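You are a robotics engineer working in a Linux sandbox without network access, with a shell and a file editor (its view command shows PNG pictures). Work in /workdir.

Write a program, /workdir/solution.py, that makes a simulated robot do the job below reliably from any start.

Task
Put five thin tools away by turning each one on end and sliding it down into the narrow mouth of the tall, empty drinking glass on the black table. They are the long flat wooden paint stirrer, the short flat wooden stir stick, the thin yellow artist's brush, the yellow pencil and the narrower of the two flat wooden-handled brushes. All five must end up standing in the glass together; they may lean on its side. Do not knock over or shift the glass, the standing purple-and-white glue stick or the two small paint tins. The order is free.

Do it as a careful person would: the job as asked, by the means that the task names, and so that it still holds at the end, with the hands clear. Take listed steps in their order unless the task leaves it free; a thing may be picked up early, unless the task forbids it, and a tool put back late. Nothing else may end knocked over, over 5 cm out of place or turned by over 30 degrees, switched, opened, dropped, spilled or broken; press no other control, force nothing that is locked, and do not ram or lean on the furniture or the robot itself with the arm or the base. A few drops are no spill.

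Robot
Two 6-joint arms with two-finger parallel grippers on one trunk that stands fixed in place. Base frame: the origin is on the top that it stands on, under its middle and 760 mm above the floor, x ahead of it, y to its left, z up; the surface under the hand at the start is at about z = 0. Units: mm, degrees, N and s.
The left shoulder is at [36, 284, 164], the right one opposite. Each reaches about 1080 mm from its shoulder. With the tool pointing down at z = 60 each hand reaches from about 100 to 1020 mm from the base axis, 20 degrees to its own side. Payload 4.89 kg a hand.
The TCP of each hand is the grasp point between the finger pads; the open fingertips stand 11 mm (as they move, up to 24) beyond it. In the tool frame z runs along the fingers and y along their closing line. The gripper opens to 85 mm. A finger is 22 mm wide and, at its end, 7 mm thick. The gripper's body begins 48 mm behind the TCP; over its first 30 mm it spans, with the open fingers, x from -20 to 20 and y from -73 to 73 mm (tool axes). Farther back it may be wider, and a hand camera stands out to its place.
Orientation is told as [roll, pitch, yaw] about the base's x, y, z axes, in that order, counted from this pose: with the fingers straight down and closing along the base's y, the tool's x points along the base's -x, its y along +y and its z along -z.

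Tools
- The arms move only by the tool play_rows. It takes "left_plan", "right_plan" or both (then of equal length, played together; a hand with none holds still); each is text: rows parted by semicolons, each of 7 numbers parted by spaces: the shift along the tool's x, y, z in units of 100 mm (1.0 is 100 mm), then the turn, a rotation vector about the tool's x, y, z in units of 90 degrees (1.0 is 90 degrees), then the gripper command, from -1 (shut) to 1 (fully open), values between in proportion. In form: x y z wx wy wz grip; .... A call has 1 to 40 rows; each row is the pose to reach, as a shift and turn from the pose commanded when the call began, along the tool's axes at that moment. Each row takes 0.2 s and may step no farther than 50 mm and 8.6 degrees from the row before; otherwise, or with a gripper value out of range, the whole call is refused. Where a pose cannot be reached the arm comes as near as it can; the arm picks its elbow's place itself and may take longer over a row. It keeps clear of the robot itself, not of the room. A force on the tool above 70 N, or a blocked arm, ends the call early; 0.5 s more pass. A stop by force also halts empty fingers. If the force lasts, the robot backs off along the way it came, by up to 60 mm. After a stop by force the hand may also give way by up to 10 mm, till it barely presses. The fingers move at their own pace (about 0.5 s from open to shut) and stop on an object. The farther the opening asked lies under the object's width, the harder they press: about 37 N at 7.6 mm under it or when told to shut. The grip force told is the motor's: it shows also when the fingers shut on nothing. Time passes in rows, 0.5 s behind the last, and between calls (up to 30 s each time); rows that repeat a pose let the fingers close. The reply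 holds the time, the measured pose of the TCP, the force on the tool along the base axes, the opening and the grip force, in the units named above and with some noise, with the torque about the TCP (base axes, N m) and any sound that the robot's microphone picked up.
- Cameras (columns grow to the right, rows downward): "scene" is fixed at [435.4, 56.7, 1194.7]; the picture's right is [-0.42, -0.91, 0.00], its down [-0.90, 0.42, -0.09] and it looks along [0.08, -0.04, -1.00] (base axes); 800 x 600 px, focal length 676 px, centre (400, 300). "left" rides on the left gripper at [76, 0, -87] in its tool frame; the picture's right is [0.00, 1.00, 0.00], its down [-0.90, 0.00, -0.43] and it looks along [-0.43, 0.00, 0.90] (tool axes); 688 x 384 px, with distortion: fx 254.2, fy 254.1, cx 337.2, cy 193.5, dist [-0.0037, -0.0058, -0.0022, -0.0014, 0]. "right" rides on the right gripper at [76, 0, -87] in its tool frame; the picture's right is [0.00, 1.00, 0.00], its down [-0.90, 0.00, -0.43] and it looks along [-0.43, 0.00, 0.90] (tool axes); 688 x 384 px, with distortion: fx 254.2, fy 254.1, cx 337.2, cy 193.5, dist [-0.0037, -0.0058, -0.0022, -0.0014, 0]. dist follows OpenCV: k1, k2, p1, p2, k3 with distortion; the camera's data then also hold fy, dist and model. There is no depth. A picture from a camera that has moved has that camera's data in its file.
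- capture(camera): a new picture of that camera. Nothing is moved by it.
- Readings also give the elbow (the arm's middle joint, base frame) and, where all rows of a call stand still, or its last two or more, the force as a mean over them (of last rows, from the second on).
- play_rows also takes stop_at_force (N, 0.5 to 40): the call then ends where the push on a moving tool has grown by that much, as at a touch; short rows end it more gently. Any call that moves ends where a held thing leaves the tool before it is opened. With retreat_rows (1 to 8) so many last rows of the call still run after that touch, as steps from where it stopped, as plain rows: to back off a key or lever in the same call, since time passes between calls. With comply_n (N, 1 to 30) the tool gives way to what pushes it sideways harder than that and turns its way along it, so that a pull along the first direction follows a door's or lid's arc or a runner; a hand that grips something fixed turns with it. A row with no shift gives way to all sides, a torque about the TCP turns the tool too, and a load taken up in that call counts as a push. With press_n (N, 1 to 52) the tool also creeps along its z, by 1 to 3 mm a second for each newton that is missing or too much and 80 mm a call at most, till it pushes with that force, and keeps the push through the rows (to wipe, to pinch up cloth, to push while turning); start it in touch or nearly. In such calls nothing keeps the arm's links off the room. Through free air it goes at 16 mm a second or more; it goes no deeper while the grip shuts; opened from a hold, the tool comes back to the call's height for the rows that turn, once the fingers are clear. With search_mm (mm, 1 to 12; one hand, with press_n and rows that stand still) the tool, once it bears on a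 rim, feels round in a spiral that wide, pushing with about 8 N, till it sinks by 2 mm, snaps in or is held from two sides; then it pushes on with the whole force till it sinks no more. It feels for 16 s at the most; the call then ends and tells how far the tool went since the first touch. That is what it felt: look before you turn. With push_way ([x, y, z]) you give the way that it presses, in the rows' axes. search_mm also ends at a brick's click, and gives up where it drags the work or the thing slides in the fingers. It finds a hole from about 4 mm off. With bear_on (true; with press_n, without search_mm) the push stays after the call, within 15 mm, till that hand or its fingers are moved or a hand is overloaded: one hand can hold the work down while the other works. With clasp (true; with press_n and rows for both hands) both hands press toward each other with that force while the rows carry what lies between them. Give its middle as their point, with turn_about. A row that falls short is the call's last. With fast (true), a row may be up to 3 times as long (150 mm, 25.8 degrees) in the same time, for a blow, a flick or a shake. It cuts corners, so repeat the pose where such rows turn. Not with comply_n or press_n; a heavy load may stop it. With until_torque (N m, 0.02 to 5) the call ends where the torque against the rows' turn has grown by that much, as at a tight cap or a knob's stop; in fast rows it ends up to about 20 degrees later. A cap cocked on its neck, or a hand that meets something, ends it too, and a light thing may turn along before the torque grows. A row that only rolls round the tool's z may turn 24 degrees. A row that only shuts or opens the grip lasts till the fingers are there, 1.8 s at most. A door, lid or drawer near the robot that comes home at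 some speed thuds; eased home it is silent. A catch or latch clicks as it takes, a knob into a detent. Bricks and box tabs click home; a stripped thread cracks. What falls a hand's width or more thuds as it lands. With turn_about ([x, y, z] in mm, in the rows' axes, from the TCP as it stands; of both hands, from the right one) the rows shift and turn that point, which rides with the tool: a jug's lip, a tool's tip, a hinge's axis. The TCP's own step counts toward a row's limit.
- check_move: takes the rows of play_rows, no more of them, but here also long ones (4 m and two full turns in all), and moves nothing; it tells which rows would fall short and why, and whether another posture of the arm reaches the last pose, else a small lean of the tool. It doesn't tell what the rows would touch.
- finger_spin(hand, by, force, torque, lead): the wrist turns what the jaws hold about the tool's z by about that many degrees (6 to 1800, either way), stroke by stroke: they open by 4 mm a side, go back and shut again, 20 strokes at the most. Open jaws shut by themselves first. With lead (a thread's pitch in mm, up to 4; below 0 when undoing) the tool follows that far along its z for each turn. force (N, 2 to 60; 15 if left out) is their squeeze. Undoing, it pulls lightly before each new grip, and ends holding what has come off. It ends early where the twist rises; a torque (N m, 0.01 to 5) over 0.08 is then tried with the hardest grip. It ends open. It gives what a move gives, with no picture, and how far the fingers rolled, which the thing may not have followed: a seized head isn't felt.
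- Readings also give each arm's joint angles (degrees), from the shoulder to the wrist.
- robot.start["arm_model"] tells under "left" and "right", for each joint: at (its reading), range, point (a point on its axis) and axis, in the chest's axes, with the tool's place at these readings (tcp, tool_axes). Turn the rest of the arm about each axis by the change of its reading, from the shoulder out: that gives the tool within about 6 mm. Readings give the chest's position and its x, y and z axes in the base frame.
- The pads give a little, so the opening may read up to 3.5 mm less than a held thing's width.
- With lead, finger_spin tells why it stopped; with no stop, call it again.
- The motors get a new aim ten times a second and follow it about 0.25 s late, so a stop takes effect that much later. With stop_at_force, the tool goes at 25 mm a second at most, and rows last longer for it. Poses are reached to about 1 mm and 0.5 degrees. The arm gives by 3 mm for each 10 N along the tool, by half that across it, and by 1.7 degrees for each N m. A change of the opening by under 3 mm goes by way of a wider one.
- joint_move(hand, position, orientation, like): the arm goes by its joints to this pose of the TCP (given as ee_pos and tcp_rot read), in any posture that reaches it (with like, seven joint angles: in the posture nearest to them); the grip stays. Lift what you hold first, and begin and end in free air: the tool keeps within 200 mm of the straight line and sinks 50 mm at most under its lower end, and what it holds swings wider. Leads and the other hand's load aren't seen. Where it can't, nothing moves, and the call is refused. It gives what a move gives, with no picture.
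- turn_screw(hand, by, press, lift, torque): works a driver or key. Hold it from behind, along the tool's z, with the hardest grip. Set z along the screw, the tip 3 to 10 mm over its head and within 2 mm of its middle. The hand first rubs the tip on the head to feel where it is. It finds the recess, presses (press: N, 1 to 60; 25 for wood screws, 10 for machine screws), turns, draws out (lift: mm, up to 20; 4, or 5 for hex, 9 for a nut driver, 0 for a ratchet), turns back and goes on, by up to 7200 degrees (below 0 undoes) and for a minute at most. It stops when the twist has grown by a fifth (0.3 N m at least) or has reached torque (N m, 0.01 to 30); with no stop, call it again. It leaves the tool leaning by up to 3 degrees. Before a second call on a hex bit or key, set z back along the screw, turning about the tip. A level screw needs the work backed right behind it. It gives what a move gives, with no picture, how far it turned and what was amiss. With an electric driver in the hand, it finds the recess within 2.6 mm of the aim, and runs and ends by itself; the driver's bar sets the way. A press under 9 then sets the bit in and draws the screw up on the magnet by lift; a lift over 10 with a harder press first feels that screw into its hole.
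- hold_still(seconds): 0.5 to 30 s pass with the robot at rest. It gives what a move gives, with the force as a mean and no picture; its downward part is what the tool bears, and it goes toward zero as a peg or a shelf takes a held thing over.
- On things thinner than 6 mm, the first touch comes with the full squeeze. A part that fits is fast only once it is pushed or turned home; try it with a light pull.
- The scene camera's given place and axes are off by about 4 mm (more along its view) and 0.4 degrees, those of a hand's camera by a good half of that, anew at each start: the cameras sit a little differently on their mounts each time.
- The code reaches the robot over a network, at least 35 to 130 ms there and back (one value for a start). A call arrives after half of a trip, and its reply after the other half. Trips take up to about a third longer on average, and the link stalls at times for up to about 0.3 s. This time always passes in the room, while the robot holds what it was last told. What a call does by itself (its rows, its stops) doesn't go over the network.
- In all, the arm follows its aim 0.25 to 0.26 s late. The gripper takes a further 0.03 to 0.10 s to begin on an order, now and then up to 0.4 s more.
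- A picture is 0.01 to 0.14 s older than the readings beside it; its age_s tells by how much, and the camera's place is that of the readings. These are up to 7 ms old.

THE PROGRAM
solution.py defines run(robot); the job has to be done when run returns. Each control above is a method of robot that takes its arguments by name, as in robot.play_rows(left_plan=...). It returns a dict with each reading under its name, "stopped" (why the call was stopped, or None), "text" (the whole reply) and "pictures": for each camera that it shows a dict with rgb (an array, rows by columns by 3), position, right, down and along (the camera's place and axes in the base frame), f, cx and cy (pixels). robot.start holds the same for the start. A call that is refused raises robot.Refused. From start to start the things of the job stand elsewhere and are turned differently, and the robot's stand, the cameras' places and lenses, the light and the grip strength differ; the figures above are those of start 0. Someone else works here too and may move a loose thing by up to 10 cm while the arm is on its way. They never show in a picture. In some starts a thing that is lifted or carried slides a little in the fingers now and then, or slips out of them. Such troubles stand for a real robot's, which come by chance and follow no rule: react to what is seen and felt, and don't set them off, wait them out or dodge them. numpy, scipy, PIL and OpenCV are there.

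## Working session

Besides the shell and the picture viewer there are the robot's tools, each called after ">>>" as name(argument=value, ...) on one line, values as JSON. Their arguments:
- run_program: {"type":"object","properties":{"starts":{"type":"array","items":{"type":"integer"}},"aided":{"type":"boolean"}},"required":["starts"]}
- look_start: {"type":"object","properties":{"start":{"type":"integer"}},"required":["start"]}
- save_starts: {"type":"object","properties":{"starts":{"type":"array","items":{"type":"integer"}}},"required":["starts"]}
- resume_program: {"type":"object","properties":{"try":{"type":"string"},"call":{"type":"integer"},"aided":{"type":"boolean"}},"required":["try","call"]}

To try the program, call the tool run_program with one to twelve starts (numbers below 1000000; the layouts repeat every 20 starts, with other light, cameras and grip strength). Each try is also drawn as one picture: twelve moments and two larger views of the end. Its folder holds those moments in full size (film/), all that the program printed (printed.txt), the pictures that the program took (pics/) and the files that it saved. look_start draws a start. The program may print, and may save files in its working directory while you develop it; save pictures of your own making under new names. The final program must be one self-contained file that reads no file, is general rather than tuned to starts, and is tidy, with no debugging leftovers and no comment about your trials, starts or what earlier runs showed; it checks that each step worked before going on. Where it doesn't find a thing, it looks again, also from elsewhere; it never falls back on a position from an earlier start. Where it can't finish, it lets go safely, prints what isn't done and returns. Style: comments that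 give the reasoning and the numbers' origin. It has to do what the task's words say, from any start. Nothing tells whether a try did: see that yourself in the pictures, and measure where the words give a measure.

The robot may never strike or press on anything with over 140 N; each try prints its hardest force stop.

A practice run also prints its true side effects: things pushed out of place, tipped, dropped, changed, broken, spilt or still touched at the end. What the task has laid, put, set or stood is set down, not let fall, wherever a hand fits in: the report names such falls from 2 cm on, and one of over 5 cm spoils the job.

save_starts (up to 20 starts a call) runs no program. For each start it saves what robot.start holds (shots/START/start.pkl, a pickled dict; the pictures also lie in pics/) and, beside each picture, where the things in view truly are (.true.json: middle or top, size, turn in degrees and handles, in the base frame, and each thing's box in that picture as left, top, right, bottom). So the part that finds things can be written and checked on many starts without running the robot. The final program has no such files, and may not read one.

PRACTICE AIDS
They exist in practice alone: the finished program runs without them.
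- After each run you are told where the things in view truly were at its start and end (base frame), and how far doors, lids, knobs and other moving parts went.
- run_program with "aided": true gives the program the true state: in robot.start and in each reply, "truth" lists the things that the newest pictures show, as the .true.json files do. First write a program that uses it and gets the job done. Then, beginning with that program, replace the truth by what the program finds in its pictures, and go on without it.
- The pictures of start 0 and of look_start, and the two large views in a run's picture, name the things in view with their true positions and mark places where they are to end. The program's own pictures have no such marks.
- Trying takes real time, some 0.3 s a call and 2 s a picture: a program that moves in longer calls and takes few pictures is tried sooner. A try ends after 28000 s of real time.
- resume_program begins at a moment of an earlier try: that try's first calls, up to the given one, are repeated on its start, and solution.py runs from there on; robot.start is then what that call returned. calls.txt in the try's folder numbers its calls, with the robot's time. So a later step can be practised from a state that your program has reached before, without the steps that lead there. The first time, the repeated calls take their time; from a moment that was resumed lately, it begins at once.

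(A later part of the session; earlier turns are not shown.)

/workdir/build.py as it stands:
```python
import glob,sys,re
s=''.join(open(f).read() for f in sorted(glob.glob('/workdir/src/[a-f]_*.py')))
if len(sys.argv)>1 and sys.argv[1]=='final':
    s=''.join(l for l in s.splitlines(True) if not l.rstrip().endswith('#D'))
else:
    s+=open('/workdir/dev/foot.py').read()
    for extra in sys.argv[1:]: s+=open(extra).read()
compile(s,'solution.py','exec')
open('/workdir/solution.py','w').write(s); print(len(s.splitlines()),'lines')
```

```bash
cd /workdir && python3 build.py final && sed -n 1,480p solution.py; cp final_023.py solution.py
```

```text
1832 lines
from contextlib import suppress
from functools import partial
from itertools import product

import cv2
import numpy as np
from scipy import ndimage
from scipy.optimize import least_squares
from scipy.spatial.distance import cdist
from scipy.spatial.transform import Rotation

# ---------------------------------------------------------------- geometry
# Lengths are in mm, in the base frame unless a comment says "tool frame". A pose of a hand is
# (position, 3x3 matrix whose columns are the tool's axes).

UP = np.array([0.0, 0.0, 1.0])
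HAND_DOWN = np.diag([-1.0, 1.0, -1.0])      # the tool's axes at roll = pitch = yaw = 0


def unit(v):
    v = np.asarray(v, float)
    return v / np.maximum(np.linalg.norm(v, axis=-1, keepdims=True), 1e-9)


def turn(vector):
    """The rotation matrix of a rotation vector (radians)."""
    return cv2.Rodrigues(np.asarray(vector, float))[0]


def turn_between(a, b):
    """The rotation vector, in the axes a, that takes the axes a to the axes b."""
    return Rotation.from_matrix(a.T @ b).as_rotvec()


def heading(degrees):
    return np.array([np.cos(np.radians(degrees)), np.sin(np.radians(degrees)), 0.0 * degrees])


def bearing(v):
    return np.degrees(np.arctan2(v[1], v[0]))


def hand_axes(yaw, lift=0.0):
    """Fingers down, then raised by `lift` degrees toward the heading `yaw`; the camera trails."""
    return turn(UP * np.radians(yaw)) @ turn([0, -np.radians(lift), 0]) @ HAND_DOWN


def ramp(x, zero, one):
    """A soft threshold: 0 at `zero`, 1 at `one`."""
    return np.clip((x - zero) / (one - zero), 0, 1)


def ball_gap(a, b):
    """The least gap between two sets of balls, each as rows of x, y, z and radius."""
    return float(np.min(cdist(a[:, :3], b[:, :3]) - a[:, 3:] - b[:, 3], initial=999))


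def fingertip(opening):
    """How far the fingertips stand beyond the TCP: 11 mm when open, 24 mm when shut, as they
    swing on parallel links 57 mm long."""
    return min(24.0, np.sqrt(57.1 ** 2 - (opening / 2 - 4.9) ** 2) - 32.0)


# ---------------------------------------------------------------- pictures

class Mount:
    """Where a hand camera sits, in the tool frame: as given, plus what calibrate() finds."""

    PLACE = np.array([75.7, 0.0, -87.0])
    AXES = np.column_stack([[0, 1, 0], unit([-0.902, 0, -0.431]), unit([-0.431, 0, 0.902])])

    def __init__(self):
        self.adjust(np.zeros(6))

    def adjust(self, error):
        """error: a shift, and a turn in mm at 200 mm, so that both weigh alike in a fit."""
        self.error = np.array(error)
        self.place = self.PLACE + error[:3]
        self.axes = self.AXES @ turn(error[3:] / 200)


class View:
    """A hand camera's picture without its distortion, with the hand's pose when it was taken."""

    def __init__(self, picture, hand_pose, opening, mount):
        self.hand_pose, self.mount = hand_pose, mount
        # The given centre counts from the picture's corner, OpenCV from the first pixel's middle.
        self.lens = np.array([[picture["f"], 0, picture["cx"] - 0.5],
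                              [0, picture.get("fy", picture["f"]), picture["cy"] - 0.5], [0, 0, 1]])
        height, width = picture["rgb"].shape[:2]
        maps = cv2.initUndistortRectifyMap(self.lens, np.asarray(picture.get("dist", np.zeros(5)), float),
                                           None, self.lens, (width, height), cv2.CV_32FC1)
        self.rgb = cv2.remap(np.asarray(picture["rgb"], np.uint8)[..., :3], *maps, cv2.INTER_CUBIC,
                             borderMode=cv2.BORDER_REPLICATE)
        # The root of the brightness shows the black table's things as well as the white cloth's.
        self.grey = np.sqrt(self.rgb.mean(2, dtype=np.float32) / 255)
        self.seen = self._unhidden(opening)
        self.blurred, self.sift = {}, None

    @property
    def eye(self):
        return self.hand_pose[0] + self.hand_pose[1] @ self.mount.place

    @property
    def axes(self):
        return self.hand_pose[1] @ self.mount.axes

    def project(self, points):
        """Pixels and depths of points."""
        rays = (points - self.eye) @ (self.axes @ self.lens.T)
        depth = np.maximum(rays[..., 2], 1.0)
        return rays[..., :2] / depth[..., None], depth

    def _unhidden(self, opening):
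        """1 where the room shows, 0 on the hand's own fingers, links and palm."""
        seen = np.zeros(self.grey.shape, np.uint8)
        seen[2:-2, 2:-2] = 1
        half, tip = opening / 2, fingertip(opening)
        # Each part is the hull of (half width in x, y, z) in the tool frame, 2 mm too large.
        parts = ([(12, half - 1, tip + 2), (12, half + 9, tip + 2), (12, half + 17, tip - 10),
                  (12, half - 1, tip - 40), (14, half + 22, tip - 40)],
                 [(20, half + 1, tip - 36), (13, half + 28, tip - 36), (20, half / 2 + 2, -45), (16, 76, -50)],
                 [(14, 0, -52), (14, 40, -52), (14, 0, -58), (14, 40, -58)])
        for part in parts:
            for side in (-1, 1):
                corners = np.array([(s * x, side * y, z) for x, y, z in part for s in (-1, 1)])
                pixels = self.project(self.hand_pose[0] + corners @ self.hand_pose[1].T)[0]
                cv2.fillConvexPoly(seen, cv2.convexHull(np.round(pixels).astype(np.int32)), 0)
        return seen.astype(np.float32)

    def sample(self, image, pixels):
        """Values of an image at pixels of any shape (..., 2); 0 outside of it."""
        flat = pixels.reshape(-1, 2).astype(np.float32)
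        padded = np.zeros((-(-len(flat) // 1024) * 1024, 2), np.float32)
        padded[:len(flat)] = np.clip(flat, -9, 9999)
        values = cv2.remap(image, padded.reshape(-1, 1024, 2), None, cv2.INTER_LINEAR)
        return values.reshape(len(padded), -1)[:len(flat)].reshape(pixels.shape[:-1] + image.shape[2:])

    def colours(self, blur):
        """Per pixel: grey, warmth (yellow against blue), redness (red against green), how far
        it is burnt out, and whether it is seen."""
        if blur not in self.blurred:
            rgb = cv2.GaussianBlur(self.rgb.astype(np.float32), (0, 0), blur)
            total = rgb.sum(2) + 30      # 30 keeps the grain of dark pixels from counting as colour
            tint = np.dstack([rgb @ np.float32([1, 1, -2]), rgb @ np.float32([1, -1, 0])]) / total[..., None]
            # The camera's colour cast is what the black table and the fingers show.
            dark = (total > 70) & (total < 230) & (np.abs(tint[..., 0]) < 0.13)
            if dark.any():
                tint -= np.median(tint[dark], axis=0)
            self.blurred[blur] = np.dstack([np.sqrt(rgb.mean(2) / 255), tint, ramp(rgb[..., 1], 235, 250),
                                            self.seen]).astype(np.float32)
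        return self.blurred[blur]

    def features(self):
        """SIFT features: their rays in the camera's axes, and their descriptors."""
        if self.sift is None:
            sift = cv2.SIFT_create(contrastThreshold=0.015, enable_precise_upscale=True)
            points, descriptors = sift.detectAndCompute((self.grey * 255).astype(np.uint8),
                                                        self.seen.astype(np.uint8))
            sharp = [i for i, p in enumerate(points) if p.size < 8]
            pixels = np.array([points[i].pt + (1,) for i in sharp]).reshape(-1, 3)
            self.sift = pixels @ np.linalg.inv(self.lens).T, descriptors[sharp] if sharp else None
        return self.sift


def calibrate(views, mounts):
    """Finds how the hand cameras sit on their mounts (off by about 2 mm and 0.2 degrees): the
    rays to a feature that two pictures share have to meet."""
    pairs = []
    for i, a in enumerate(views):
        for b in views[:i]:
            (rays_a, of_a), (rays_b, of_b) = a.features(), b.features()
            if min(len(rays_a), len(rays_b)) < 2 or np.linalg.norm(a.eye - b.eye) < 30:
                continue
            good = [m for m, n in cv2.BFMatcher().knnMatch(of_a, of_b, k=2) if m.distance < 0.8 * n.distance]
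            if good:
                pairs.append((a, b, rays_a[[m.queryIdx for m in good]], rays_b[[m.trainIdx for m in good]]))
    if not pairs:
        return

    def misses(errors):
        """Sampson's distances, in pixels."""
        for mount, error in zip(mounts, errors.reshape(-1, 6)):
            mount.adjust(error)
        out = []
        for a, b, rays_a, rays_b in pairs:
            base, in_a, in_b = unit(a.eye - b.eye), rays_a @ a.axes.T, rays_b @ b.axes.T
            line_a, line_b = np.cross(base, in_a), np.cross(base, in_b)
            slope = np.hypot(np.linalg.norm(line_a @ b.axes[:, :2], axis=1),
                             np.linalg.norm(line_b @ a.axes[:, :2], axis=1))
            out.append(a.lens[0, 0] * np.sum(line_a * in_b, 1) / slope)
        return np.concatenate(out)

    errors = np.concatenate([mount.error for mount in mounts])
    for gate in (5.0, 1.5):     # the mounts' errors explain up to 5 px; true matches end within 1.5
        near = np.abs(misses(errors)) < gate
        errors = least_squares(lambda e: np.r_[misses(e)[near], 0.1 * e], errors,
                               loss="cauchy", f_scale=0.4).x
    misses(errors)      # leaves the mounts at the result


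class Grid:
    """Cells over the part of the table that the arms reach, indexed [x, y]."""

    def __init__(self, cell, low=(130, -480), high=(1180, 600)):
        self.cell, self.low = cell, np.array(low, float)
        self.shape = tuple(int(n) for n in (np.array(high) - self.low) // cell)
        self.xy = self.low + cell * np.moveaxis(np.indices(self.shape), 0, -1)

    def warp(self, view, image, z):
        """An image laid onto the level plane at the height z."""
        plane = np.column_stack([[0, self.cell, 0], [self.cell, 0, 0], np.r_[self.low, z] - view.eye])
        return cv2.warpPerspective(image, view.lens @ view.axes.T @ plane, self.shape[::-1],
                                   flags=cv2.INTER_LINEAR | cv2.WARP_INVERSE_MAP)

    def weight(self, view, z):
        """How much a view counts for each cell: not where it is hidden, and less beyond 450 mm,
        where a pixel covers 2 mm and more."""
        away = np.sum((self.xy - view.eye[:2]) ** 2, -1) + (z - view.eye[2]) ** 2
        ahead = (self.xy - view.eye[:2]) @ view.axes[:2, 2] + (z - view.eye[2]) * view.axes[2, 2] > 50
        return (self.warp(view, view.seen, z) * np.minimum(1, 450 ** 2 / away) ** 1.5 * ahead).astype(np.float32)


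# ---------------------------------------------------------------- finding things

def maximise(score, spread, rng, rounds=12, tries=160):
    """The cross-entropy method, starting at zero. score(steps, progress) rates many steps at once."""
    best, cover = np.zeros(len(spread)), np.diag(np.square(spread, dtype=float))
    for i in range(rounds):
        steps = rng.multivariate_normal(best, cover, tries, method="eigh")
        steps[0] = best
        elite = steps[np.argsort(-score(steps, i / (rounds - 1)))[:tries // 8]]
        cover = 0.3 * cover + 0.7 * (elite - best).T @ (elite - best) / len(elite)
        best = elite.mean(0)
    return best


# Upright round things: the radius and height of the rim that shows them, and the least score that
# counts as finding one, midway between what they give at worst and what anything else gives.
ROUND = {"stand": (170, 68, 0.25), "cup": (37, 45, 0.34), "tin": (36, 72, 0.25),
         "glue": (12, 97, 0.28), "glass": (30, 150, 0.2)}
# How many of them the table is known to hold.
EXPECTED = {"stand": 1, "tin": 2, "glue": 1}


def rim_peaks(views, kind):
    """Places where the edges in all views together lie on a level ring of a round thing's size,
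    best first, as (score, xy)."""
    radius, height, least = ROUND[kind]
    grid = Grid(2)
    edges, weights = 0, 1
    for view in views:
        grey = cv2.GaussianBlur(grid.warp(view, view.grey, height), (0, 0), 0.6)
        slope = (cv2.Sobel(grey, cv2.CV_32F, 0, 1) + 1j * cv2.Sobel(grey, cv2.CV_32F, 1, 0)) / 8
        weight = grid.weight(view, height)
        # Squared, a slope keeps its line but not its sign; 0.012 a cell is the table's own mottling.
        edges = edges + weight * slope ** 2 / (np.abs(slope) ** 2 + 0.012 ** 2)
        weights = weights + weight
    edges = (edges / weights).astype(np.complex64)
    reach = int(radius / grid.cell) + 4
    x, y = np.mgrid[-reach:reach + 1, -reach:reach + 1] * grid.cell
    ring = np.exp(-0.5 * ((np.hypot(x, y) - radius) / 2) ** 2)
    ring = ring / ring.sum() * np.exp(2j * np.arctan2(y, x))
    score = cv2.filter2D(edges.real, -1, ring.real) + cv2.filter2D(edges.imag, -1, ring.imag)
    peaks = np.argwhere((score == ndimage.maximum_filter(score, 25)) & (score > least))
    return sorted(((float(score[x, y]), grid.xy[x, y]) for x, y in peaks), key=lambda p: -p[0])


def find_round_things(views):
    """{kind: [xy, ...]}. Two things cannot share a place, so the plainer kinds are taken first:
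    a cup's rim also makes a ring of the glass's size higher up."""
    found = {kind: [] for kind in ROUND}
    for kind in ROUND:
        for _, xy in rim_peaks(views, kind):
            if all(np.linalg.norm(xy - other) > ROUND[kind][0] + ROUND[k][0] - 6
                   for k in ROUND for other in found[k]):
                found[kind].append(xy)
    return found


def rim_scores(views, centres):
    """For each view and each centre: how plainly the glass's rim shows there. It is a dark ring
    round the mouth, in which the wall mirrors the lighter room."""
    outward = heading(np.arange(0.0, 360, 4)).T
    middles = np.c_[centres, np.full(len(centres), GLASS_HEIGHT - 0.5)][:, None]
    scores = []
    for view in views:
        wall, ring = [view.sample(view.colours(0.6), view.project(middles + radius * outward)[0])
                      for radius in (GLASS_MOUTH, GLASS_MOUTH + 2)]
        darker = wall[..., 0] - ring[..., 0]
        scores.append(np.mean(wall[..., 4] * darker / (np.abs(darker) + 0.03), axis=-1))
    return np.array(scores)


def fit_glass(views, xy, rng):
    """The middle of the glass's mouth near a guess, and its score."""
    xy = xy + maximise(lambda steps, _: rim_scores(views, xy + steps).sum(0), [3, 3], rng, 7, 96)
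    return xy, float(rim_scores(views, xy[None]).mean())


# Colours as (warmth, its tolerance, redness, its tolerance, least grey), read off close pictures.
WOOD, PALE_WOOD = (0.16, 0.08, 0.035, 0.035, 0.5), (0.08, 0.06, 0.03, 0.03, 0.45)
YELLOW, ORANGE = (0.50, 0.25, 0.055, 0.04, 0.35), (0.50, 0.25, 0.13, 0.05, 0.35)
STEEL, BRASS = (-0.04, 0.07, 0.0, 0.03, 0.2), (0.11, 0.09, 0.04, 0.04, 0.35)
BRISTLE, RUBBER = (0.19, 0.09, 0.045, 0.035, 0.35), (0.10, 0.10, 0.13, 0.07, 0.35)
BLEACHED = (0.045, 0.05, 0.01, 0.025, 0.5)


def colour_match(colours, expected):
    """How well pixels of View.colours() fit a colour, 0 to 1. A burnt-out pixel may be any."""
    warmth, warmth_off, redness, redness_off, grey = np.moveaxis(np.asarray(expected, np.float32), -1, 0)
    off = ((colours[..., 1] - warmth) / warmth_off) ** 2 + ((colours[..., 2] - redness) / redness_off) ** 2
    return np.maximum(ramp(colours[..., 0], grey - 0.15, grey) / (1 + off ** 2 / 2), 0.5 * colours[..., 3])


class Tool:
    """A tool's shape. Stations count in mm from its foot, the end that goes into the glass first.
    outline: (station, half width); bands: (last station, colour); solid: the stations that may be
    gripped; thickness: None if round. `upended` is the same tool counted from its other end."""

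    def __init__(self, name, outline, bands, solid, thickness=None, reversible=False, upended=None):
        self.name, self.solid, self.flat = name, solid, thickness is not None
        self.outline, self.bands = np.array(outline, float), bands
        self.length = length = self.outline[-1, 0]
        self.thickness = thickness or 2 * self.outline[:, 1].max()
        self.may_stand = reversible or upended is None
        self.upended = upended or Tool(
            name, [(length - s, w) for s, w in outline[::-1]],
            [(length - s, colour) for s, (_, colour) in zip([0] + [end for end, _ in bands], bands)][::-1],
            (length - solid[1], length - solid[0]), thickness, reversible, self)
        # Where its edges are looked for: at both sides of 26 stations, and across each band's end.
        stations = np.linspace(3, length - 3, 26)
        ends = [(0, bands[0][1], -1)] + [(end, colour, 1) for end, colour in bands] \
            + [(end, after[1], -1) for (end, _), after in zip(bands, bands[1:])]
        edges = [(s, side, 0, self.colour(s), 0.75 / 52) for s in stations for side in (-1, 1)] \
            + [(s, side, way, colour, 0.25 / 3 / len(ends)) for s, colour, way in ends for side in (-0.3, 0, 0.3)]
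        self.stations, self.sides, self.ways, self.colours, self.weights = map(np.array, zip(*edges))

    def half_width(self, station):
        return np.interp(station, *self.outline.T)

    def colour(self, station):
        return next(colour for end, colour in self.bands if station <= end)

    def balls(self, lie):
        """Its body as rows of x, y, z and radius: along the axis and, if flat, out to both edges."""
        stations = np.linspace(2, self.length - 2, int(self.length / 3))
        half = self.half_width(stations)
        radius = np.minimum(half, self.thickness / 2)
        return np.vstack([np.c_[lie.at(stations) + side * (half - radius)[:, None] * lie.across, radius]
                          for side in ((-1, -0.5, 0, 0.5, 1) if self.flat else (0,))])


def lolly_outline(length, half):
    end = [(half * (1 - np.cos(a)), half * np.sin(a)) for a in np.radians([15, 40, 65, 90])]
    return [(0, end[0][1])] + end + [(length - s, w) for s, w in end[::-1]] + [(length, end[0][1])]


def chip_brush(name, half, wood):
    return Tool(name, [(0, 3), (2, 4.5), (6, 7.7), (15, 9.2), (35, 10.2), (55, 9.7), (75, 8.2), (90, 7.6),
                       (100, 8.2), (110, 0.65 * half), (120, half - 1), (128, half), (194, half)],
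                [(128, wood), (160, STEEL), (194, BRISTLE)], (10, 160), thickness=6)


# Sizes as measured in close pictures. Brushes stand on their handles, which spares the bristles.
STICK = Tool("stir stick", lolly_outline(150, 9), [(150, WOOD)], (6, 144), thickness=2, reversible=True)
PADDLE = Tool("paint stirrer", lolly_outline(250, 13), [(250, WOOD)], (10, 240), thickness=4, reversible=True)
PENCIL = Tool("pencil", [(0, 3.7), (24, 3.9), (160, 3.9), (172, 0.8)],
              [(10, RUBBER), (23.5, STEEL), (160, YELLOW), (172, WOOD)], (6, 160), reversible=True)
ARTIST_BRUSH = Tool("artist's brush", [(0, 1.4), (40, 3.0), (85, 4), (120, 4), (134, 3.6), (145, 3.3), (180, 4.4)],
                    [(134, ORANGE), (168, BRASS), (180, BRASS)], (50, 168))
NARROW_BRUSH, WIDE_BRUSH = chip_brush("narrow brush", 15.5, PALE_WOOD), chip_brush("wide brush", 24, BLEACHED)

# The glass: 150 mm tall, its floor 14 mm thick, the inner radius 28.5 mm at the mouth and 24 mm
# at the floor.
GLASS_HEIGHT, GLASS_FLOOR, GLASS_MOUTH, GLASS_WELL = 150.0, 14.0, 28.5, 24.0


class Lie:
    """How a tool lies (or many guesses at once): its foot, its axis from the foot up, and the way
    its width runs, which is level unless given."""

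    def __init__(self, foot, axis, across=None):
        self.foot, self.axis = np.asarray(foot, float), unit(axis)
        across = np.cross(UP + [1e-6, 0, 0], self.axis) if across is None else across
        self.across = unit(across - self.axis * np.sum(across * self.axis, -1, keepdims=True))
        self.normal = np.cross(self.axis, self.across)

    def at(self, stations):
        stations = np.asarray(stations, float)
        if self.foot.ndim == 1:
            return self.foot + stations[..., None] * self.axis
        return self.foot[:, None] + stations[..., None] * self.axis[:, None]

    def pick(self, i):
        return Lie(self.foot[i], self.axis[i], self.across[i])

    def off(self, other, length):
        """How far its ends are from those of another lie, at the most."""
        return np.linalg.norm(self.at([0, length]) - other.at([0, length]), axis=-1).max(-1)

    def upended(self, length):
        return Lie(self.at(length), -self.axis, -self.across)

    def stepped(self, steps, length):
        """Moved by steps of (along; foot across, foot normal; head across, head normal; roll in
        degrees)."""
        along, foot_a, foot_n, head_a, head_n, roll = np.moveaxis(steps[..., None], -2, 0)
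        foot = self.foot + along * self.axis + foot_a * self.across + foot_n * self.normal
        axis = length * self.axis + (head_a - foot_a) * self.across + (head_n - foot_n) * self.normal
        return Lie(foot, axis, np.cos(np.radians(roll)) * self.across + np.sin(np.radians(roll)) * self.normal)

    def out_of(self, pose):
        """From the tool frame of a hand at this pose to the base frame."""
        return Lie(pose[0] + pose[1] @ self.foot, pose[1] @ self.axis, pose[1] @ self.across)

    def into(self, pose):
        return self.out_of((-pose[1].T @ pose[0], pose[1].T))


def edge_scores(view, tool, lies, blur):
    """For many lies: how plainly the tool's edges show, with its colour on their inner side, and
    the share of them that is in sight."""
    points, half = lies.at(tool.stations), tool.half_width(tool.stations)
    sideways = unit(np.cross(lies.axis, lies.foot - view.eye))[:, None]
    if tool.flat:
        # Seen face on, its outline is that of the nearer face; seen edge on, that of the nearer edge.
        facing, edge_on = [np.sum(sideways * way[:, None], -1, keepdims=True) for way in (lies.across, lies.normal)]
        for way, size, share in ((lies.normal, tool.thickness / 2, facing), (lies.across, half[:, None], edge_on)):
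            toward = np.sign(np.sum((view.eye - lies.foot) * way, -1, keepdims=True)) * way
            points = points + toward[:, None] * size * share ** 16
        half = half * np.abs(facing[..., 0]) + tool.thickness / 2 * np.abs(edge_on[..., 0])
    pixels, depth = view.project(points)
    to_side = view.project(points + sideways * half[..., None])[0] - pixels
    lengthways = unit(view.project(points + lies.axis[:, None])[0] - pixels)
    gap, width = 0.4 + blur, np.linalg.norm(to_side, axis=-1, keepdims=True)
    side, way = tool.sides[:, None], tool.ways[:, None]
    edge = pixels + side * to_side
    outward = np.where(way == 0, side * unit(to_side), way * lengthways)
    image = view.colours(blur)
    inner = view.sample(image, edge - outward * np.where(way == 0, np.minimum(gap, width), gap))
    outer = view.sample(image, edge + outward * gap)
    # The colour is judged deeper inside, where the background does not bleed in.
    core = view.sample(image, edge - outward * np.where(way == 0, np.minimum(2.5 * gap, width), 2.5 * gap))
    contrast = np.linalg.norm((inner - outer)[..., :3] * [0.7, 1, 1], axis=-1)
    seen = inner[..., 4] * outer[..., 4] * (depth > 30)
    plain = colour_match(core, tool.colours) * contrast / (contrast + 0.08)
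    return (plain * seen) @ tool.weights, seen @ tool.weights


def lie_scores(views, tool, lies, blur=0.6):
    """The mean score over the views; what no view shows earns little."""
    batches = [lies.pick(slice(first, first + 500)) for first in range(0, len(lies.foot), 500)]
    total, seen = sum(np.hstack([edge_scores(view, tool, batch, blur) for batch in batches]) for view in views)
    return total / np.maximum(seen, 0.6 * len(views))


def lie_score(views, tool, lie):
    return float(lie_scores(views, tool, lie.stepped(np.zeros((1, 6)), tool.length))[0]) if views else 0.0


def fit_lie(views, tool, lie, spread, rng, rounds=12, cost=lambda lies: 0):
    """The lie near this one that fits the views best, and its score."""
    def score(steps, progress):
        lies = lie.stepped(steps, tool.length)
        return lie_scores(views, tool, lies, 2.0 if progress < 0.2 else 1.2 if progress < 0.5 else 0.6) - cost(lies)

    best = lie.stepped(maximise(score, spread, rng, rounds), tool.length)
    return best, lie_score(views, tool, best)


def distinct(tool, lies, scores, count, apart, crowding=1.0):
    """The best-scoring lies whose ends differ by `apart` mm at least. Each one chosen leaves those
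    within half a tool's length of it `crowding` times their score."""
    scores, chosen, middles = scores.copy(), [], lies.at([tool.length / 2])[:, 0]
    while len(chosen) < count and len(scores) and scores.max() > 0.05:
        best = np.argmax(scores)
        chosen.append(lies.pick(best))
        scores[np.linalg.norm(middles - middles[best], axis=1) < tool.length / 2] *= crowding
        scores[lies.off(chosen[-1], tool.length) < apart] = 0
```

```bash
cd /workdir && cat src/[a-f]_*.py | grep -v '#D$' > /tmp/cur.py && sed -n 480,930p /tmp/cur.py
```

```text
        scores[lies.off(chosen[-1], tool.length) < apart] = 0
    return chosen


def find_near(views, tool, lie, rng):
    """A lying tool's lie and its score. Its sides alone would also fit if it had been pushed along
    its own length, so all of that line is tried."""
    pushed = lie.stepped(np.outer(np.arange(-100, 101, 2), [1, 0, 0, 0, 0, 0]), tool.length)
    guesses = [lie] + distinct(tool, pushed, lie_scores(views, tool, pushed, 2.0), 1, 0)
    return max((fit_lie(views, tool, guess, [3, 2, 3, 2, 3, 4 * tool.flat], rng) for guess in guesses),
               key=lambda fit: fit[1])


def find_in_fingers(views, tool, in_hand, pose, rng):
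    """A held tool's lie and its score. It may have slid between the pads or swung about them, but
    it stays midway between the fingers."""
    def unlikely(lies):
        """An end may be hidden or pale, so without a cost the fit would drift along the sides."""
        return 0.01 * np.abs((lies.at([0, tool.length]) - pose[0]) @ pose[1][:, 1]).sum(1) \
            + 0.003 * np.abs(np.sum((lies.foot - pose[0]) * lies.axis, 1) - in_hand.foot @ in_hand.axis)

    def refined(guess):
        return fit_lie(views, tool, guess, [3, 1, 4, 0.7, 1.5, 0], rng, cost=unlikely)

    lie, score = refined(in_hand.out_of(pose))
    if score > 0.45:
        return lie, score
    pads = np.array([0, 0, 15.0])
    station = (pads - in_hand.foot) @ in_hand.axis
    swing, slide, lift = np.array(list(product(np.radians(np.arange(-100, 101, 1.5)), range(-32, 33, 4),
                                               range(-8, 9, 4)))).T[..., None]
    axes = np.cos(swing) * in_hand.axis + np.sin(swing) * in_hand.normal
    feet = in_hand.at(station) + lift * np.cross(axes, in_hand.across) + (slide - station) * axes
    guesses = Lie(pose[0] + feet @ pose[1].T, axes @ pose[1].T, pose[1] @ in_hand.across)
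    fits = [refined(guess) for guess in distinct(tool, guesses, lie_scores(views, tool, guesses, 2.0), 5, 10)]
    # It is believed to have moved only if that fits clearly better.
    other, other_score = max(fits, key=lambda fit: fit[1], default=(lie, 0))
    return (other, other_score) if other_score > score + 0.05 else (lie, score)


def find_in_glass(views, tool, lie, glass, rng):
    """The best lie of a tool that stands in the glass, and its score. It is looked for near the
    given lie, and then leaning on every side of the rim."""
    def unlikely(lies):
        """Nothing passes through the glass; but a foot may be wedged some way above its floor."""
        at_rim = lies.foot + lies.axis * (GLASS_HEIGHT - lies.foot[:, 2:]) / lies.axis[:, 2:]
        raised = lies.foot[:, 2] - GLASS_FLOOR
        return 0.002 * np.maximum(raised - 2, 0) + 0.02 * (
            np.maximum(np.linalg.norm(lies.foot[:, :2] - glass, axis=1) - GLASS_WELL, 0)
            + np.maximum(np.linalg.norm(at_rim[:, :2] - glass, axis=1) - GLASS_MOUTH, 0) + np.maximum(-2 - raised, 0))

    def refined(guess, along):
        return fit_lie(views, tool, guess, [along, 3, 3, 5, 5, 12 * tool.flat], rng, cost=unlikely)

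    fits = [refined(lie, 1)]
    if fits[0][1] < 0.45:
        count = 12000
        feet = np.r_[glass, GLASS_FLOOR] + heading(rng.uniform(0, 360, count)).T * rng.uniform(0, 22, (count, 1)) \
            + UP * rng.uniform(-20, 20, (count, 1)).clip(0)
        leaning = rng.uniform(0, 360, count)
        at_rim = np.r_[glass, GLASS_HEIGHT] + heading(leaning).T * rng.uniform(12, 27, (count, 1))
        guesses = Lie(feet, at_rim - feet, heading(leaning + rng.normal(90, 30, count)).T)
        scores = lie_scores(views, tool, guesses, 1.2) - unlikely(guesses)
        fits += [refined(guess, 3) for guess in distinct(tool, guesses, scores, 4, 10)]
    return max(fits, key=lambda fit: fit[1] + 0.04 * (fit is fits[0]))


def best_views(views, tool, lie, count=5):
    """The views that show most of a lie in most pixels."""
    def worth(view):
        pixels = view.project(lie.at(np.linspace(0, tool.length, 9)))[0]
        return np.mean(view.sample(view.seen, pixels)) ** 2 / np.linalg.norm(lie.at(tool.length / 2) - view.eye)

    return [view for view in sorted(views, key=worth, reverse=True)[:count] if worth(view) > 0.3 / 900]


class Votes:
    """Where in the room the views agree on a narrow streak of a tool's colour."""

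    LEVELS = np.arange(2, 166, 5)

    def __init__(self, views):
        self.grid = Grid(3)
        streaks = []
        for view in views:
            colours = view.colours(0.6)
            warm = colours[..., 1] * ramp(colours[..., 0], 0.3, 0.45)
            # Warmer than the surroundings, and no wider than 31 px: 30 mm seen from 250 mm.
            narrow = cv2.morphologyEx(warm, cv2.MORPH_TOPHAT, np.ones((31, 31), np.uint8))
            streaks.append(np.dstack([ramp(narrow, 0.03, 0.08) * ramp(warm, 0.4, 0.3),
                                      colour_match(colours, YELLOW) * ramp(narrow, 0.1, 0.25),
                                      colour_match(colours, ORANGE) * ramp(narrow, 0.1, 0.25)]).astype(np.float32))
        layers = []
        for z in self.LEVELS:
            weights = [self.grid.weight(view, z)[..., None] for view in views]
            layers.append(sum(w * self.grid.warp(view, s, z) for view, s, w in zip(views, streaks, weights))
                          / (sum(weights) + 0.7))
        self.votes = np.stack(layers, axis=2)
        self.low, self.cell = np.r_[self.grid.low, self.LEVELS[0]], np.array([3, 3, 5])

    def guesses(self, tool, rng, count=14):
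        """Lies along lines through two well-voted cells, the best of them and all different."""
        colours = [colour for _, colour in tool.bands]
        votes = self.votes[..., 1 if YELLOW in colours else 2 if ORANGE in colours else 0]
        # Of each column of cells only the best height counts.
        tops = votes.max(2)
        cells = np.argwhere(tops > 0.3 * tops.max())
        points = self.low + self.cell * np.c_[cells, votes.argmax(2)[tuple(cells.T)]]
        if len(points) < 2:
            return []
        odds = tops[tuple(cells.T)].astype(float) ** 2
        a, b = points.astype(np.float32)[rng.choice(len(points), (2, 600000), p=odds / odds.sum())]
        apart = np.linalg.norm(a - b, axis=1) / tool.length
        a, b = [p[(apart > 0.25) & (apart < 0.9)][:100000] for p in (a, b)]
        lies = Lie(a - unit(b - a) * rng.uniform(0, 0.4 * tool.length, (len(a), 1)), b - a)

        def mean_votes(stations):
            return sum(ndimage.map_coordinates(votes, ((lies.foot + s * lies.axis - self.low) / self.cell).T,
                                               order=0, mode="nearest") for s in stations) / len(stations)

        stations = [s for s in np.linspace(4, tool.length - 4, 16)
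                    if tool.colour(s) in (WOOD, PALE_WOOD, YELLOW, ORANGE, BRISTLE)]
        blank = [s for s in np.linspace(4, tool.length - 4, 16) if tool.colour(s) == STEEL]
        score = mean_votes(stations) - 0.3 * mean_votes([-10, tool.length + 10] + blank)
        # The paint stirrer is so plain to see that it would draw all guesses for any wooden tool.
        return distinct(tool, lies, score, count, 22, crowding=0.8)


def search_tool(views, votes, tool, rng):
    """The lies of a tool that the views allow, best first, as (score, lie)."""
    found = []
    for lie in votes.guesses(tool, rng):
        near = best_views(views, tool, lie)
        if len(near) >= 2:
            lie, score = fit_lie(near, tool, lie, [7, 3, 4, 3, 4, 0], rng, rounds=7)
            found.append((score, lie, near))
    found = [(lie, near) for _, lie, near in sorted(found, key=lambda f: -f[0])[:4]]
    if tool.flat:       # after a fall it may stand on its edge
        height = tool.outline[:, 1].max()
        found += [(Lie(np.r_[lie.foot[:2], height], lie.axis * [1, 1, 0], UP), near) for lie, near in found
                  if lie.at(tool.length / 2)[2] < height + 12]
    found = [fit_lie(near, tool, lie, [3, 1.5, 2, 1.5, 2, 0], rng, rounds=8) + (near,) for lie, near in found]
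    return sorted(((score, lie) for lie, score, near in found if not is_wide_brush(near, tool, lie, score, rng)),
                  key=lambda f: -f[0])


def is_wide_brush(views, tool, lie, score, rng):
    """The two flat brushes differ in little but the width of the head."""
    return tool is NARROW_BRUSH and fit_lie(views, WIDE_BRUSH, lie, [2, 1, 1, 2, 1, 10], rng, rounds=9)[1] > score


def wide_brush_beside(views, narrow, rng):
    """The wide brush's lie, or None. It matters only where it leaves the fingers little room, so it
    is looked for at both sides of the narrow one, with gaps of 10 to 30 mm."""
    guesses = [narrow.stepped(np.array([0, side * (20 + gap), 0, side * (40 + gap), 0, 0]), WIDE_BRUSH.length)
               for side in (-1, 1) for gap in (10, 30)]
    near = best_views(views, NARROW_BRUSH, narrow)
    lie, score = max((fit_lie(near, WIDE_BRUSH, guess, [6, 5, 3, 5, 5, 12], rng, rounds=14) for guess in guesses),
                     key=lambda fit: fit[1] * (ball_gap(WIDE_BRUSH.balls(fit[0]), NARROW_BRUSH.balls(narrow)) > -3))
    return lie if score > 0.25 else None


def rested(tool, lie):
    """Its shaded underside makes a tool seem up to 6 mm too high: that near the table, it lies on
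    it, unless it stands on its edge."""
    ends = lie.at([0, tool.length])
    if ends[:, 2].mean() > tool.thickness / 2 + 6 or abs(lie.across[2]) > 0.7:
        return lie
    ends[:, 2] = tool.thickness / 2
    return Lie(ends[0], ends[1] - ends[0])


def clutter_map(views):
    """A grid, and for each cell how far from plain table or cloth it looks (0 to 1): edges and
    colour count, and so does being unseen."""
    grid = Grid(3)
    clutter, weights = 0.3, 0.3
    for view in views:
        colours = view.colours(1.2)
        slope = np.hypot(*[cv2.Sobel(colours[..., 0], cv2.CV_32F, x, 1 - x) for x in (0, 1)]) / 8
        marked = np.maximum(ramp(slope, 0.008, 0.02), ramp(np.hypot(colours[..., 1], colours[..., 2]), 0.06, 0.12))
        weight = grid.weight(view, 0)
        clutter, weights = clutter + weight * grid.warp(view, marked.astype(np.float32), 0), weights + weight
    return grid, ndimage.gaussian_filter(clutter / weights, 3)


# ---------------------------------------------------------------- the arms

def angle_about(axis, a, b):
    """The turn about an axis that takes the direction a to b (radians)."""
    return np.arctan2(axis @ np.cross(a, b), a @ b - (a @ axis) * (b @ axis))


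def shifted(pose, shift):
    return pose[0] + shift, pose[1]


def blend(a, b, share):
    return a[0] + share * (b[0] - a[0]), a[1] @ turn(share * turn_between(a[1], b[1]))


class Chain:
    """One arm's six joints, from the start's arm model. The shoulder, the elbow and the first
    wrist joint turn about parallel axes, which gives the joints of a pose in closed form."""

    USED = [0, 1, 3, 4, 5, 6]       # the model lists seven joints; the third is fixed

    def __init__(self, start, side):
        model = start["arm_model"][side]
        chest = np.array(start["chest axes"], float)
        self.home = np.radians(model["at"])[self.USED]
        self.limits = np.radians(model["range"])[self.USED]
        self.points = np.array(model["point"])[self.USED] @ chest + start["chest position"]
        self.axes = unit(np.array(model["axis"])[self.USED] @ chest)
        self.home_pose = read_pose(start, side)
        self.hand_length = (self.home_pose[0] - self.points[4]) @ self.home_pose[1][:, 2]

    def forward(self, joints):
        """The hand's pose, and the arm's corners from the elbow to the wrist's middle."""
        axes, shift, points = np.eye(3), np.zeros(3), []
        for point, axis, angle in zip(self.points, self.axes, joints - self.home):
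            points.append(axes @ point + shift)
            axes = axes @ turn(axis * angle)
            shift = points[-1] - axes @ point
        pose = axes @ self.home_pose[0] + shift, axes @ self.home_pose[1]
        return pose, np.array(points[2:5] + [pose[0] - self.hand_length * pose[1][:, 2]])

    def inverse(self, pose, spare=6):
        """The joints for a pose in the start's posture. None where it is out of reach, where a
        joint is within `spare` degrees of its stop, or where the wrist comes within 20 degrees of
        folding flat, as small moves take large turns there."""
        base, shoulder, elbow, wrist = self.points[:4]
        swivel, hinge, _, _, tilt, roll = self.axes
        home, middle = [p - self.hand_length * axes[:, 2] - base for p, axes in (self.home_pose, pose)]
        offset = home @ hinge / np.linalg.norm(middle[:2])
        if abs(offset) > 0.9:
            return None
        aside = np.sign(angle_about(swivel, hinge, home)) * np.arccos(offset)
        swivelled = angle_about(swivel, turn(swivel * aside) @ hinge, middle)
        middle, axes = turn(-swivel * swivelled) @ middle, turn(-swivel * swivelled) @ pose[1]
        x_home, _, z_home = self.home_pose[1].T
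        pitched = angle_about(hinge, np.cross(hinge, z_home), np.cross(hinge, axes[:, 2]))
        reach = middle + turn(hinge * pitched) @ (wrist - base - home) + base - shoulder
        upper, fore, reach = [v - hinge * (v @ hinge) for v in (elbow - shoulder, wrist - elbow, reach)]
        bend = (reach @ reach - upper @ upper - fore @ fore) / (2 * np.linalg.norm(upper) * np.linalg.norm(fore))
        if abs(bend) > 0.97 or abs(axes[:, 2] @ hinge) > np.cos(np.radians(20)):
            return None
        bent_home = angle_about(hinge, upper, fore)
        bent = np.sign(bent_home) * np.arccos(bend) - bent_home
        raised = angle_about(hinge, upper + turn(hinge * bent) @ fore, reach)
        axes = turn(-hinge * pitched) @ axes
        tilted = angle_about(tilt, z_home, axes[:, 2])
        rolled = angle_about(roll, x_home, turn(-tilt * tilted) @ axes[:, 0])
        signs = np.r_[1, np.sign(self.axes[1:4] @ hinge), 1, 1]
        joints = self.home + signs * [swivelled, raised, bent, pitched - raised - bent, tilted, rolled]
        centres = self.limits.mean(1)
        joints = centres + (joints - centres + np.pi) % (2 * np.pi) - np.pi
        return joints if np.all(np.abs(joints - centres) < self.limits[:, 1] - centres - np.radians(spare)) else None


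def read_pose(reply, side):
    return (np.array(reply[side + "_ee_pos"], float),
            Rotation.from_euler("xyz", reply[side + "_tcp_rot"], degrees=True).as_matrix() @ HAND_DOWN)


class Setback(Exception):
    """A step did not work; the tool in question gets another try."""


class NoWay(Setback):
    """A move was not begun, as the arm would not reach or not keep clear."""


class NoRoom(Setback):
    """The fingers cannot get at a tool."""


class Arm:
    """Moves one arm and keeps its latest readings. While it holds a tool, `held` is that tool
    and its lie in the tool frame."""

    def __init__(self, robot, side):
        self.robot, self.side, self.other = robot, side, None
        self.chain, self.mount = Chain(robot.start, side), Mount()
        self.asked, self.held = 85.0, None
        self.note(robot.start)

    def note(self, reply):
        self.pose = read_pose(reply, self.side)
        self.joints = np.radians(reply[self.side + "_joint angles"])[Chain.USED]
        self.opening = float(reply[self.side + "_opening"])
        self.force = np.array(reply[self.side + "_ft_force"], float)

    @property
    def is_empty(self):
        """Of shut fingers: they read up to 0.3 mm on nothing, and 1.5 on the thinnest tool."""
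        return self.opening < 0.8

    @property
    def holds_by_faces(self):
        """Whether a flat tool has turned over between the pads: each is wider than 12 mm, and thinner."""
        return self.held[0].flat and self.opening < 12

    def play(self, poses, **options):
        """Goes through poses, a row each. Tells whether it was stopped by a touch or a block."""
        for first in range(0, len(poses), 40):
            place, axes = self.pose
            rows = [np.r_[(p - place) @ axes / 100, turn_between(axes, r) * 2 / np.pi, self.asked / 42.5 - 1]
                    for p, r in poses[first:first + 40]]
            plan = "; ".join(" ".join(f"{value:.5f}" for value in row) for row in rows)
            reply = self.robot.play_rows(**{self.side + "_plan": plan}, **options)
            self.note(reply)
            self.other.note(reply)
            if any(arm.held and arm.is_empty for arm in (self, self.other)):
                raise Setback("it slipped out of the fingers")
            if reply["stopped"]:
                return True
        return False

    def follow(self, paths):
        """Goes along paths, each a function from 0..1 to a pose, easing into and out of each.
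        Rows stay within 42 mm and 7 degrees, a little under what play_rows allows."""
        poses = []
        for path in paths:
            probes = [path(share) for share in np.linspace(0, 1, 21)]
            pace = max(max(np.linalg.norm(a[0] - b[0]) / 42, np.linalg.norm(turn_between(a[1], b[1])) / np.radians(7))
                       for a, b in zip(probes, probes[1:]))
            shares = np.linspace(0, 1, int(1.5 * 20 * pace) + 2)[1:]      # easing peaks at 1.5 times the mean
            poses += [path(s * s * (3 - 2 * s)) for s in shares]
        if self.play(poses + poses[-1:]):
            raise Setback(f"the {self.side} arm was stopped on its way")

    def line(self, *poses):
        """Straight lines through poses."""
        self.follow([partial(blend, a, b) for a, b in zip((self.pose,) + poses, poses)])

    def swing(self, route, goal):
        """Along a route of plan_route(). Between its two places all joints turn evenly."""
        (up, first), (over, last) = route
        # The model is off by up to 1 mm; blending that out makes the swing end where it should.
        models = [self.chain.forward(joints)[0] for joints in (first, last)]
        misses = [(pose[0] - model[0], model[1].T @ pose[1]) for pose, model in zip((up, over), models)]

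        def between(share):
            place, axes = self.chain.forward(first + share * (last - first))[0]
            shift, twist = blend(*misses, share)
            return place + shift, axes @ twist

        self.follow([partial(blend, self.pose, up), between, partial(blend, over, goal)])

    def settle(self, pose):
        """A long move ends up to 3 mm off. Short ones after it bring that down to half a mm; they
        aim a little short, as the joints overshoot when they break loose."""
        for _ in range(4):
            if np.linalg.norm(pose[0] - self.pose[0]) < 0.6 \
                    and np.linalg.norm(turn_between(self.pose[1], pose[1])) < np.radians(0.4):
                break
            self.line(blend(self.pose, pose, 0.65))

    def feel(self, pose, force, step):
        """Toward a pose in rows of `step` mm, until a touch of `force` N. Tells whether it touched."""
        count = int(np.linalg.norm(pose[0] - self.pose[0]) / step) + 1
        return self.play([blend(self.pose, pose, (i + 1) / count) for i in range(count)], stop_at_force=force)

    def grip(self, opening):
        self.asked = float(np.clip(opening, 0, 85))
        self.play([self.pose] * 3)

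    def look(self):
        picture = self.robot.capture(camera=self.side)["pictures"][self.side]
        return View(picture, self.pose, self.opening, self.mount)

    def eye_pose(self, eye, yaw, lift):
        """The hand's pose that puts its camera at `eye`."""
        axes = hand_axes(yaw, lift)
        return np.asarray(eye, float) - axes @ self.mount.place, axes


# ---------------------------------------------------------------- keeping clear, and planning

def cylinder_balls(xy, radius, height, lowest=0.0):
    """The side and top of an upright cylinder as balls (rows of x, y, z and radius)."""
    size = min(radius, 8.0)
    rings = [(radius - size, z, 12) for z in np.arange(height - 2 * size, lowest, -12)] \
        + [(r, height - size, 14) for r in np.arange(radius - 2 * size, 0, -14)] + [(radius - size, height - size, 5)]
    return np.array([(xy[0] + r * np.cos(a), xy[1] + r * np.sin(a), z, size) for r, z, pitch in rings
                     for a in np.linspace(0, 2 * np.pi, int(2 * np.pi * r / pitch) + 1, endpoint=False)])


def hand_boxes(opening):
    """The hand as boxes in the tool frame, mirrored in y: their low corners, their high corners,
    and how far each is padded all round. The first two are a finger's thin end and its holder;
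    the others are about 3 mm larger than side views of the hand show them."""
    half, tip = opening / 2, fingertip(opening)
    boxes = np.array([(-11, half, tip - 10, 11, half + 7, tip, 0),
                      (-11, half, tip - 38, 11, half + 15, tip - 10, 0),
                      (-23, 0, -38, 23, half + 40, tip - 38, 0),            # the fingers' links
                      (-23, 0, -80, 23, 66 + half / 4, -38, 0),
                      (0, 0, -180, 0, 0, -105, 42),                         # the round body
                      (-58, 0, -175, -30, 17, -80, 4),                      # the block and plug on its back
                      (40, 0, -125, 98, 14, -75, 6)], float)                # the camera
    return boxes[:, :3], boxes[:, 3:6], boxes[:, 6]


def arm_balls(pose, corners):
    """The forearm and the wrist's three housings: 45 mm in radius, and 62 at the joints."""
    flange = pose[0] - 160 * pose[1][:, 2]
    ends = np.vstack([corners, flange])
    links = [np.linspace(a, b, n) for a, b, n in zip(ends, ends[1:], (9, 3, 3, 3))]
    return np.vstack([np.c_[np.vstack(links), np.full(18, 45)], np.c_[corners, np.full(4, 62)]])


class Room:
    """What is known to be where. `lying` and `inside` (the glass) map names to (tool, lie)."""

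    def __init__(self):
        self.round = {kind: [] for kind in ROUND}
        self.glass = None
        self.lying, self.inside = {}, {}
        self.doubts = []        # balls round places where something may stand
        self.bedded = set()     # the names of tools that seem to lie on something flat, as on the canvas
        self.misses = []        # where a tool could not be taken or laid down

    @property
    def top(self):
        """The height of the glass with all that stands in it."""
        return max([GLASS_HEIGHT] + [lie.at(tool.length)[2] for tool, lie in self.inside.values()])

    def is_taken(self, tool, lie):
        """Whether another tool is known to be along most of this lie."""
        points = np.c_[lie.at(np.linspace(0, tool.length, 9)), np.zeros(9)]
        return any(np.median([ball_gap(point[None], other.balls(its_lie)) for point in points]) < 2
                   for name, (other, its_lie) in {**self.lying, **self.inside}.items() if name != tool.name)

    def is_in_glass(self, tool, lie):
        middle = lie.at(tool.length / 2)
        return abs(lie.axis[2]) > 0.8 and np.linalg.norm(middle[:2] - self.glass) < GLASS_MOUTH + 5

    def obstacles(self, arm, but=None):
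        """Everything that an arm must keep clear of, as balls: but for one tool, by its name."""
        parts = [cylinder_balls(xy, ROUND[kind][0] + 2, ROUND[kind][1] + 1)
                 for kind in ("stand", "cup", "tin", "glue") for xy in self.round[kind]]
        # The jar, tub and bottles on the stand reach 132 mm from its middle and are up to 192 mm high.
        parts += [cylinder_balls(xy, 132, 195, 68) for xy in self.round["stand"]]
        parts += self.doubts + ([] if self.glass is None else [cylinder_balls(self.glass, 32, GLASS_HEIGHT)])
        parts += [tool.balls(lie) for name, (tool, lie) in {**self.lying, **self.inside}.items() if name != but]
        other = arm.other
        hand = np.array([(0, -40, -5, 32), (0, 40, -5, 32), (0, -35, -55, 45), (0, 35, -55, 45),
                         (0, 0, -110, 50), (-45, 0, -100, 28), (75, 0, -100, 42)], float)
        parts += [arm_balls(other.pose, other.chain.forward(other.joints)[1]),
                  np.c_[other.pose[0] + hand[:, :3] @ other.pose[1].T, hand[:, 3]]]
```

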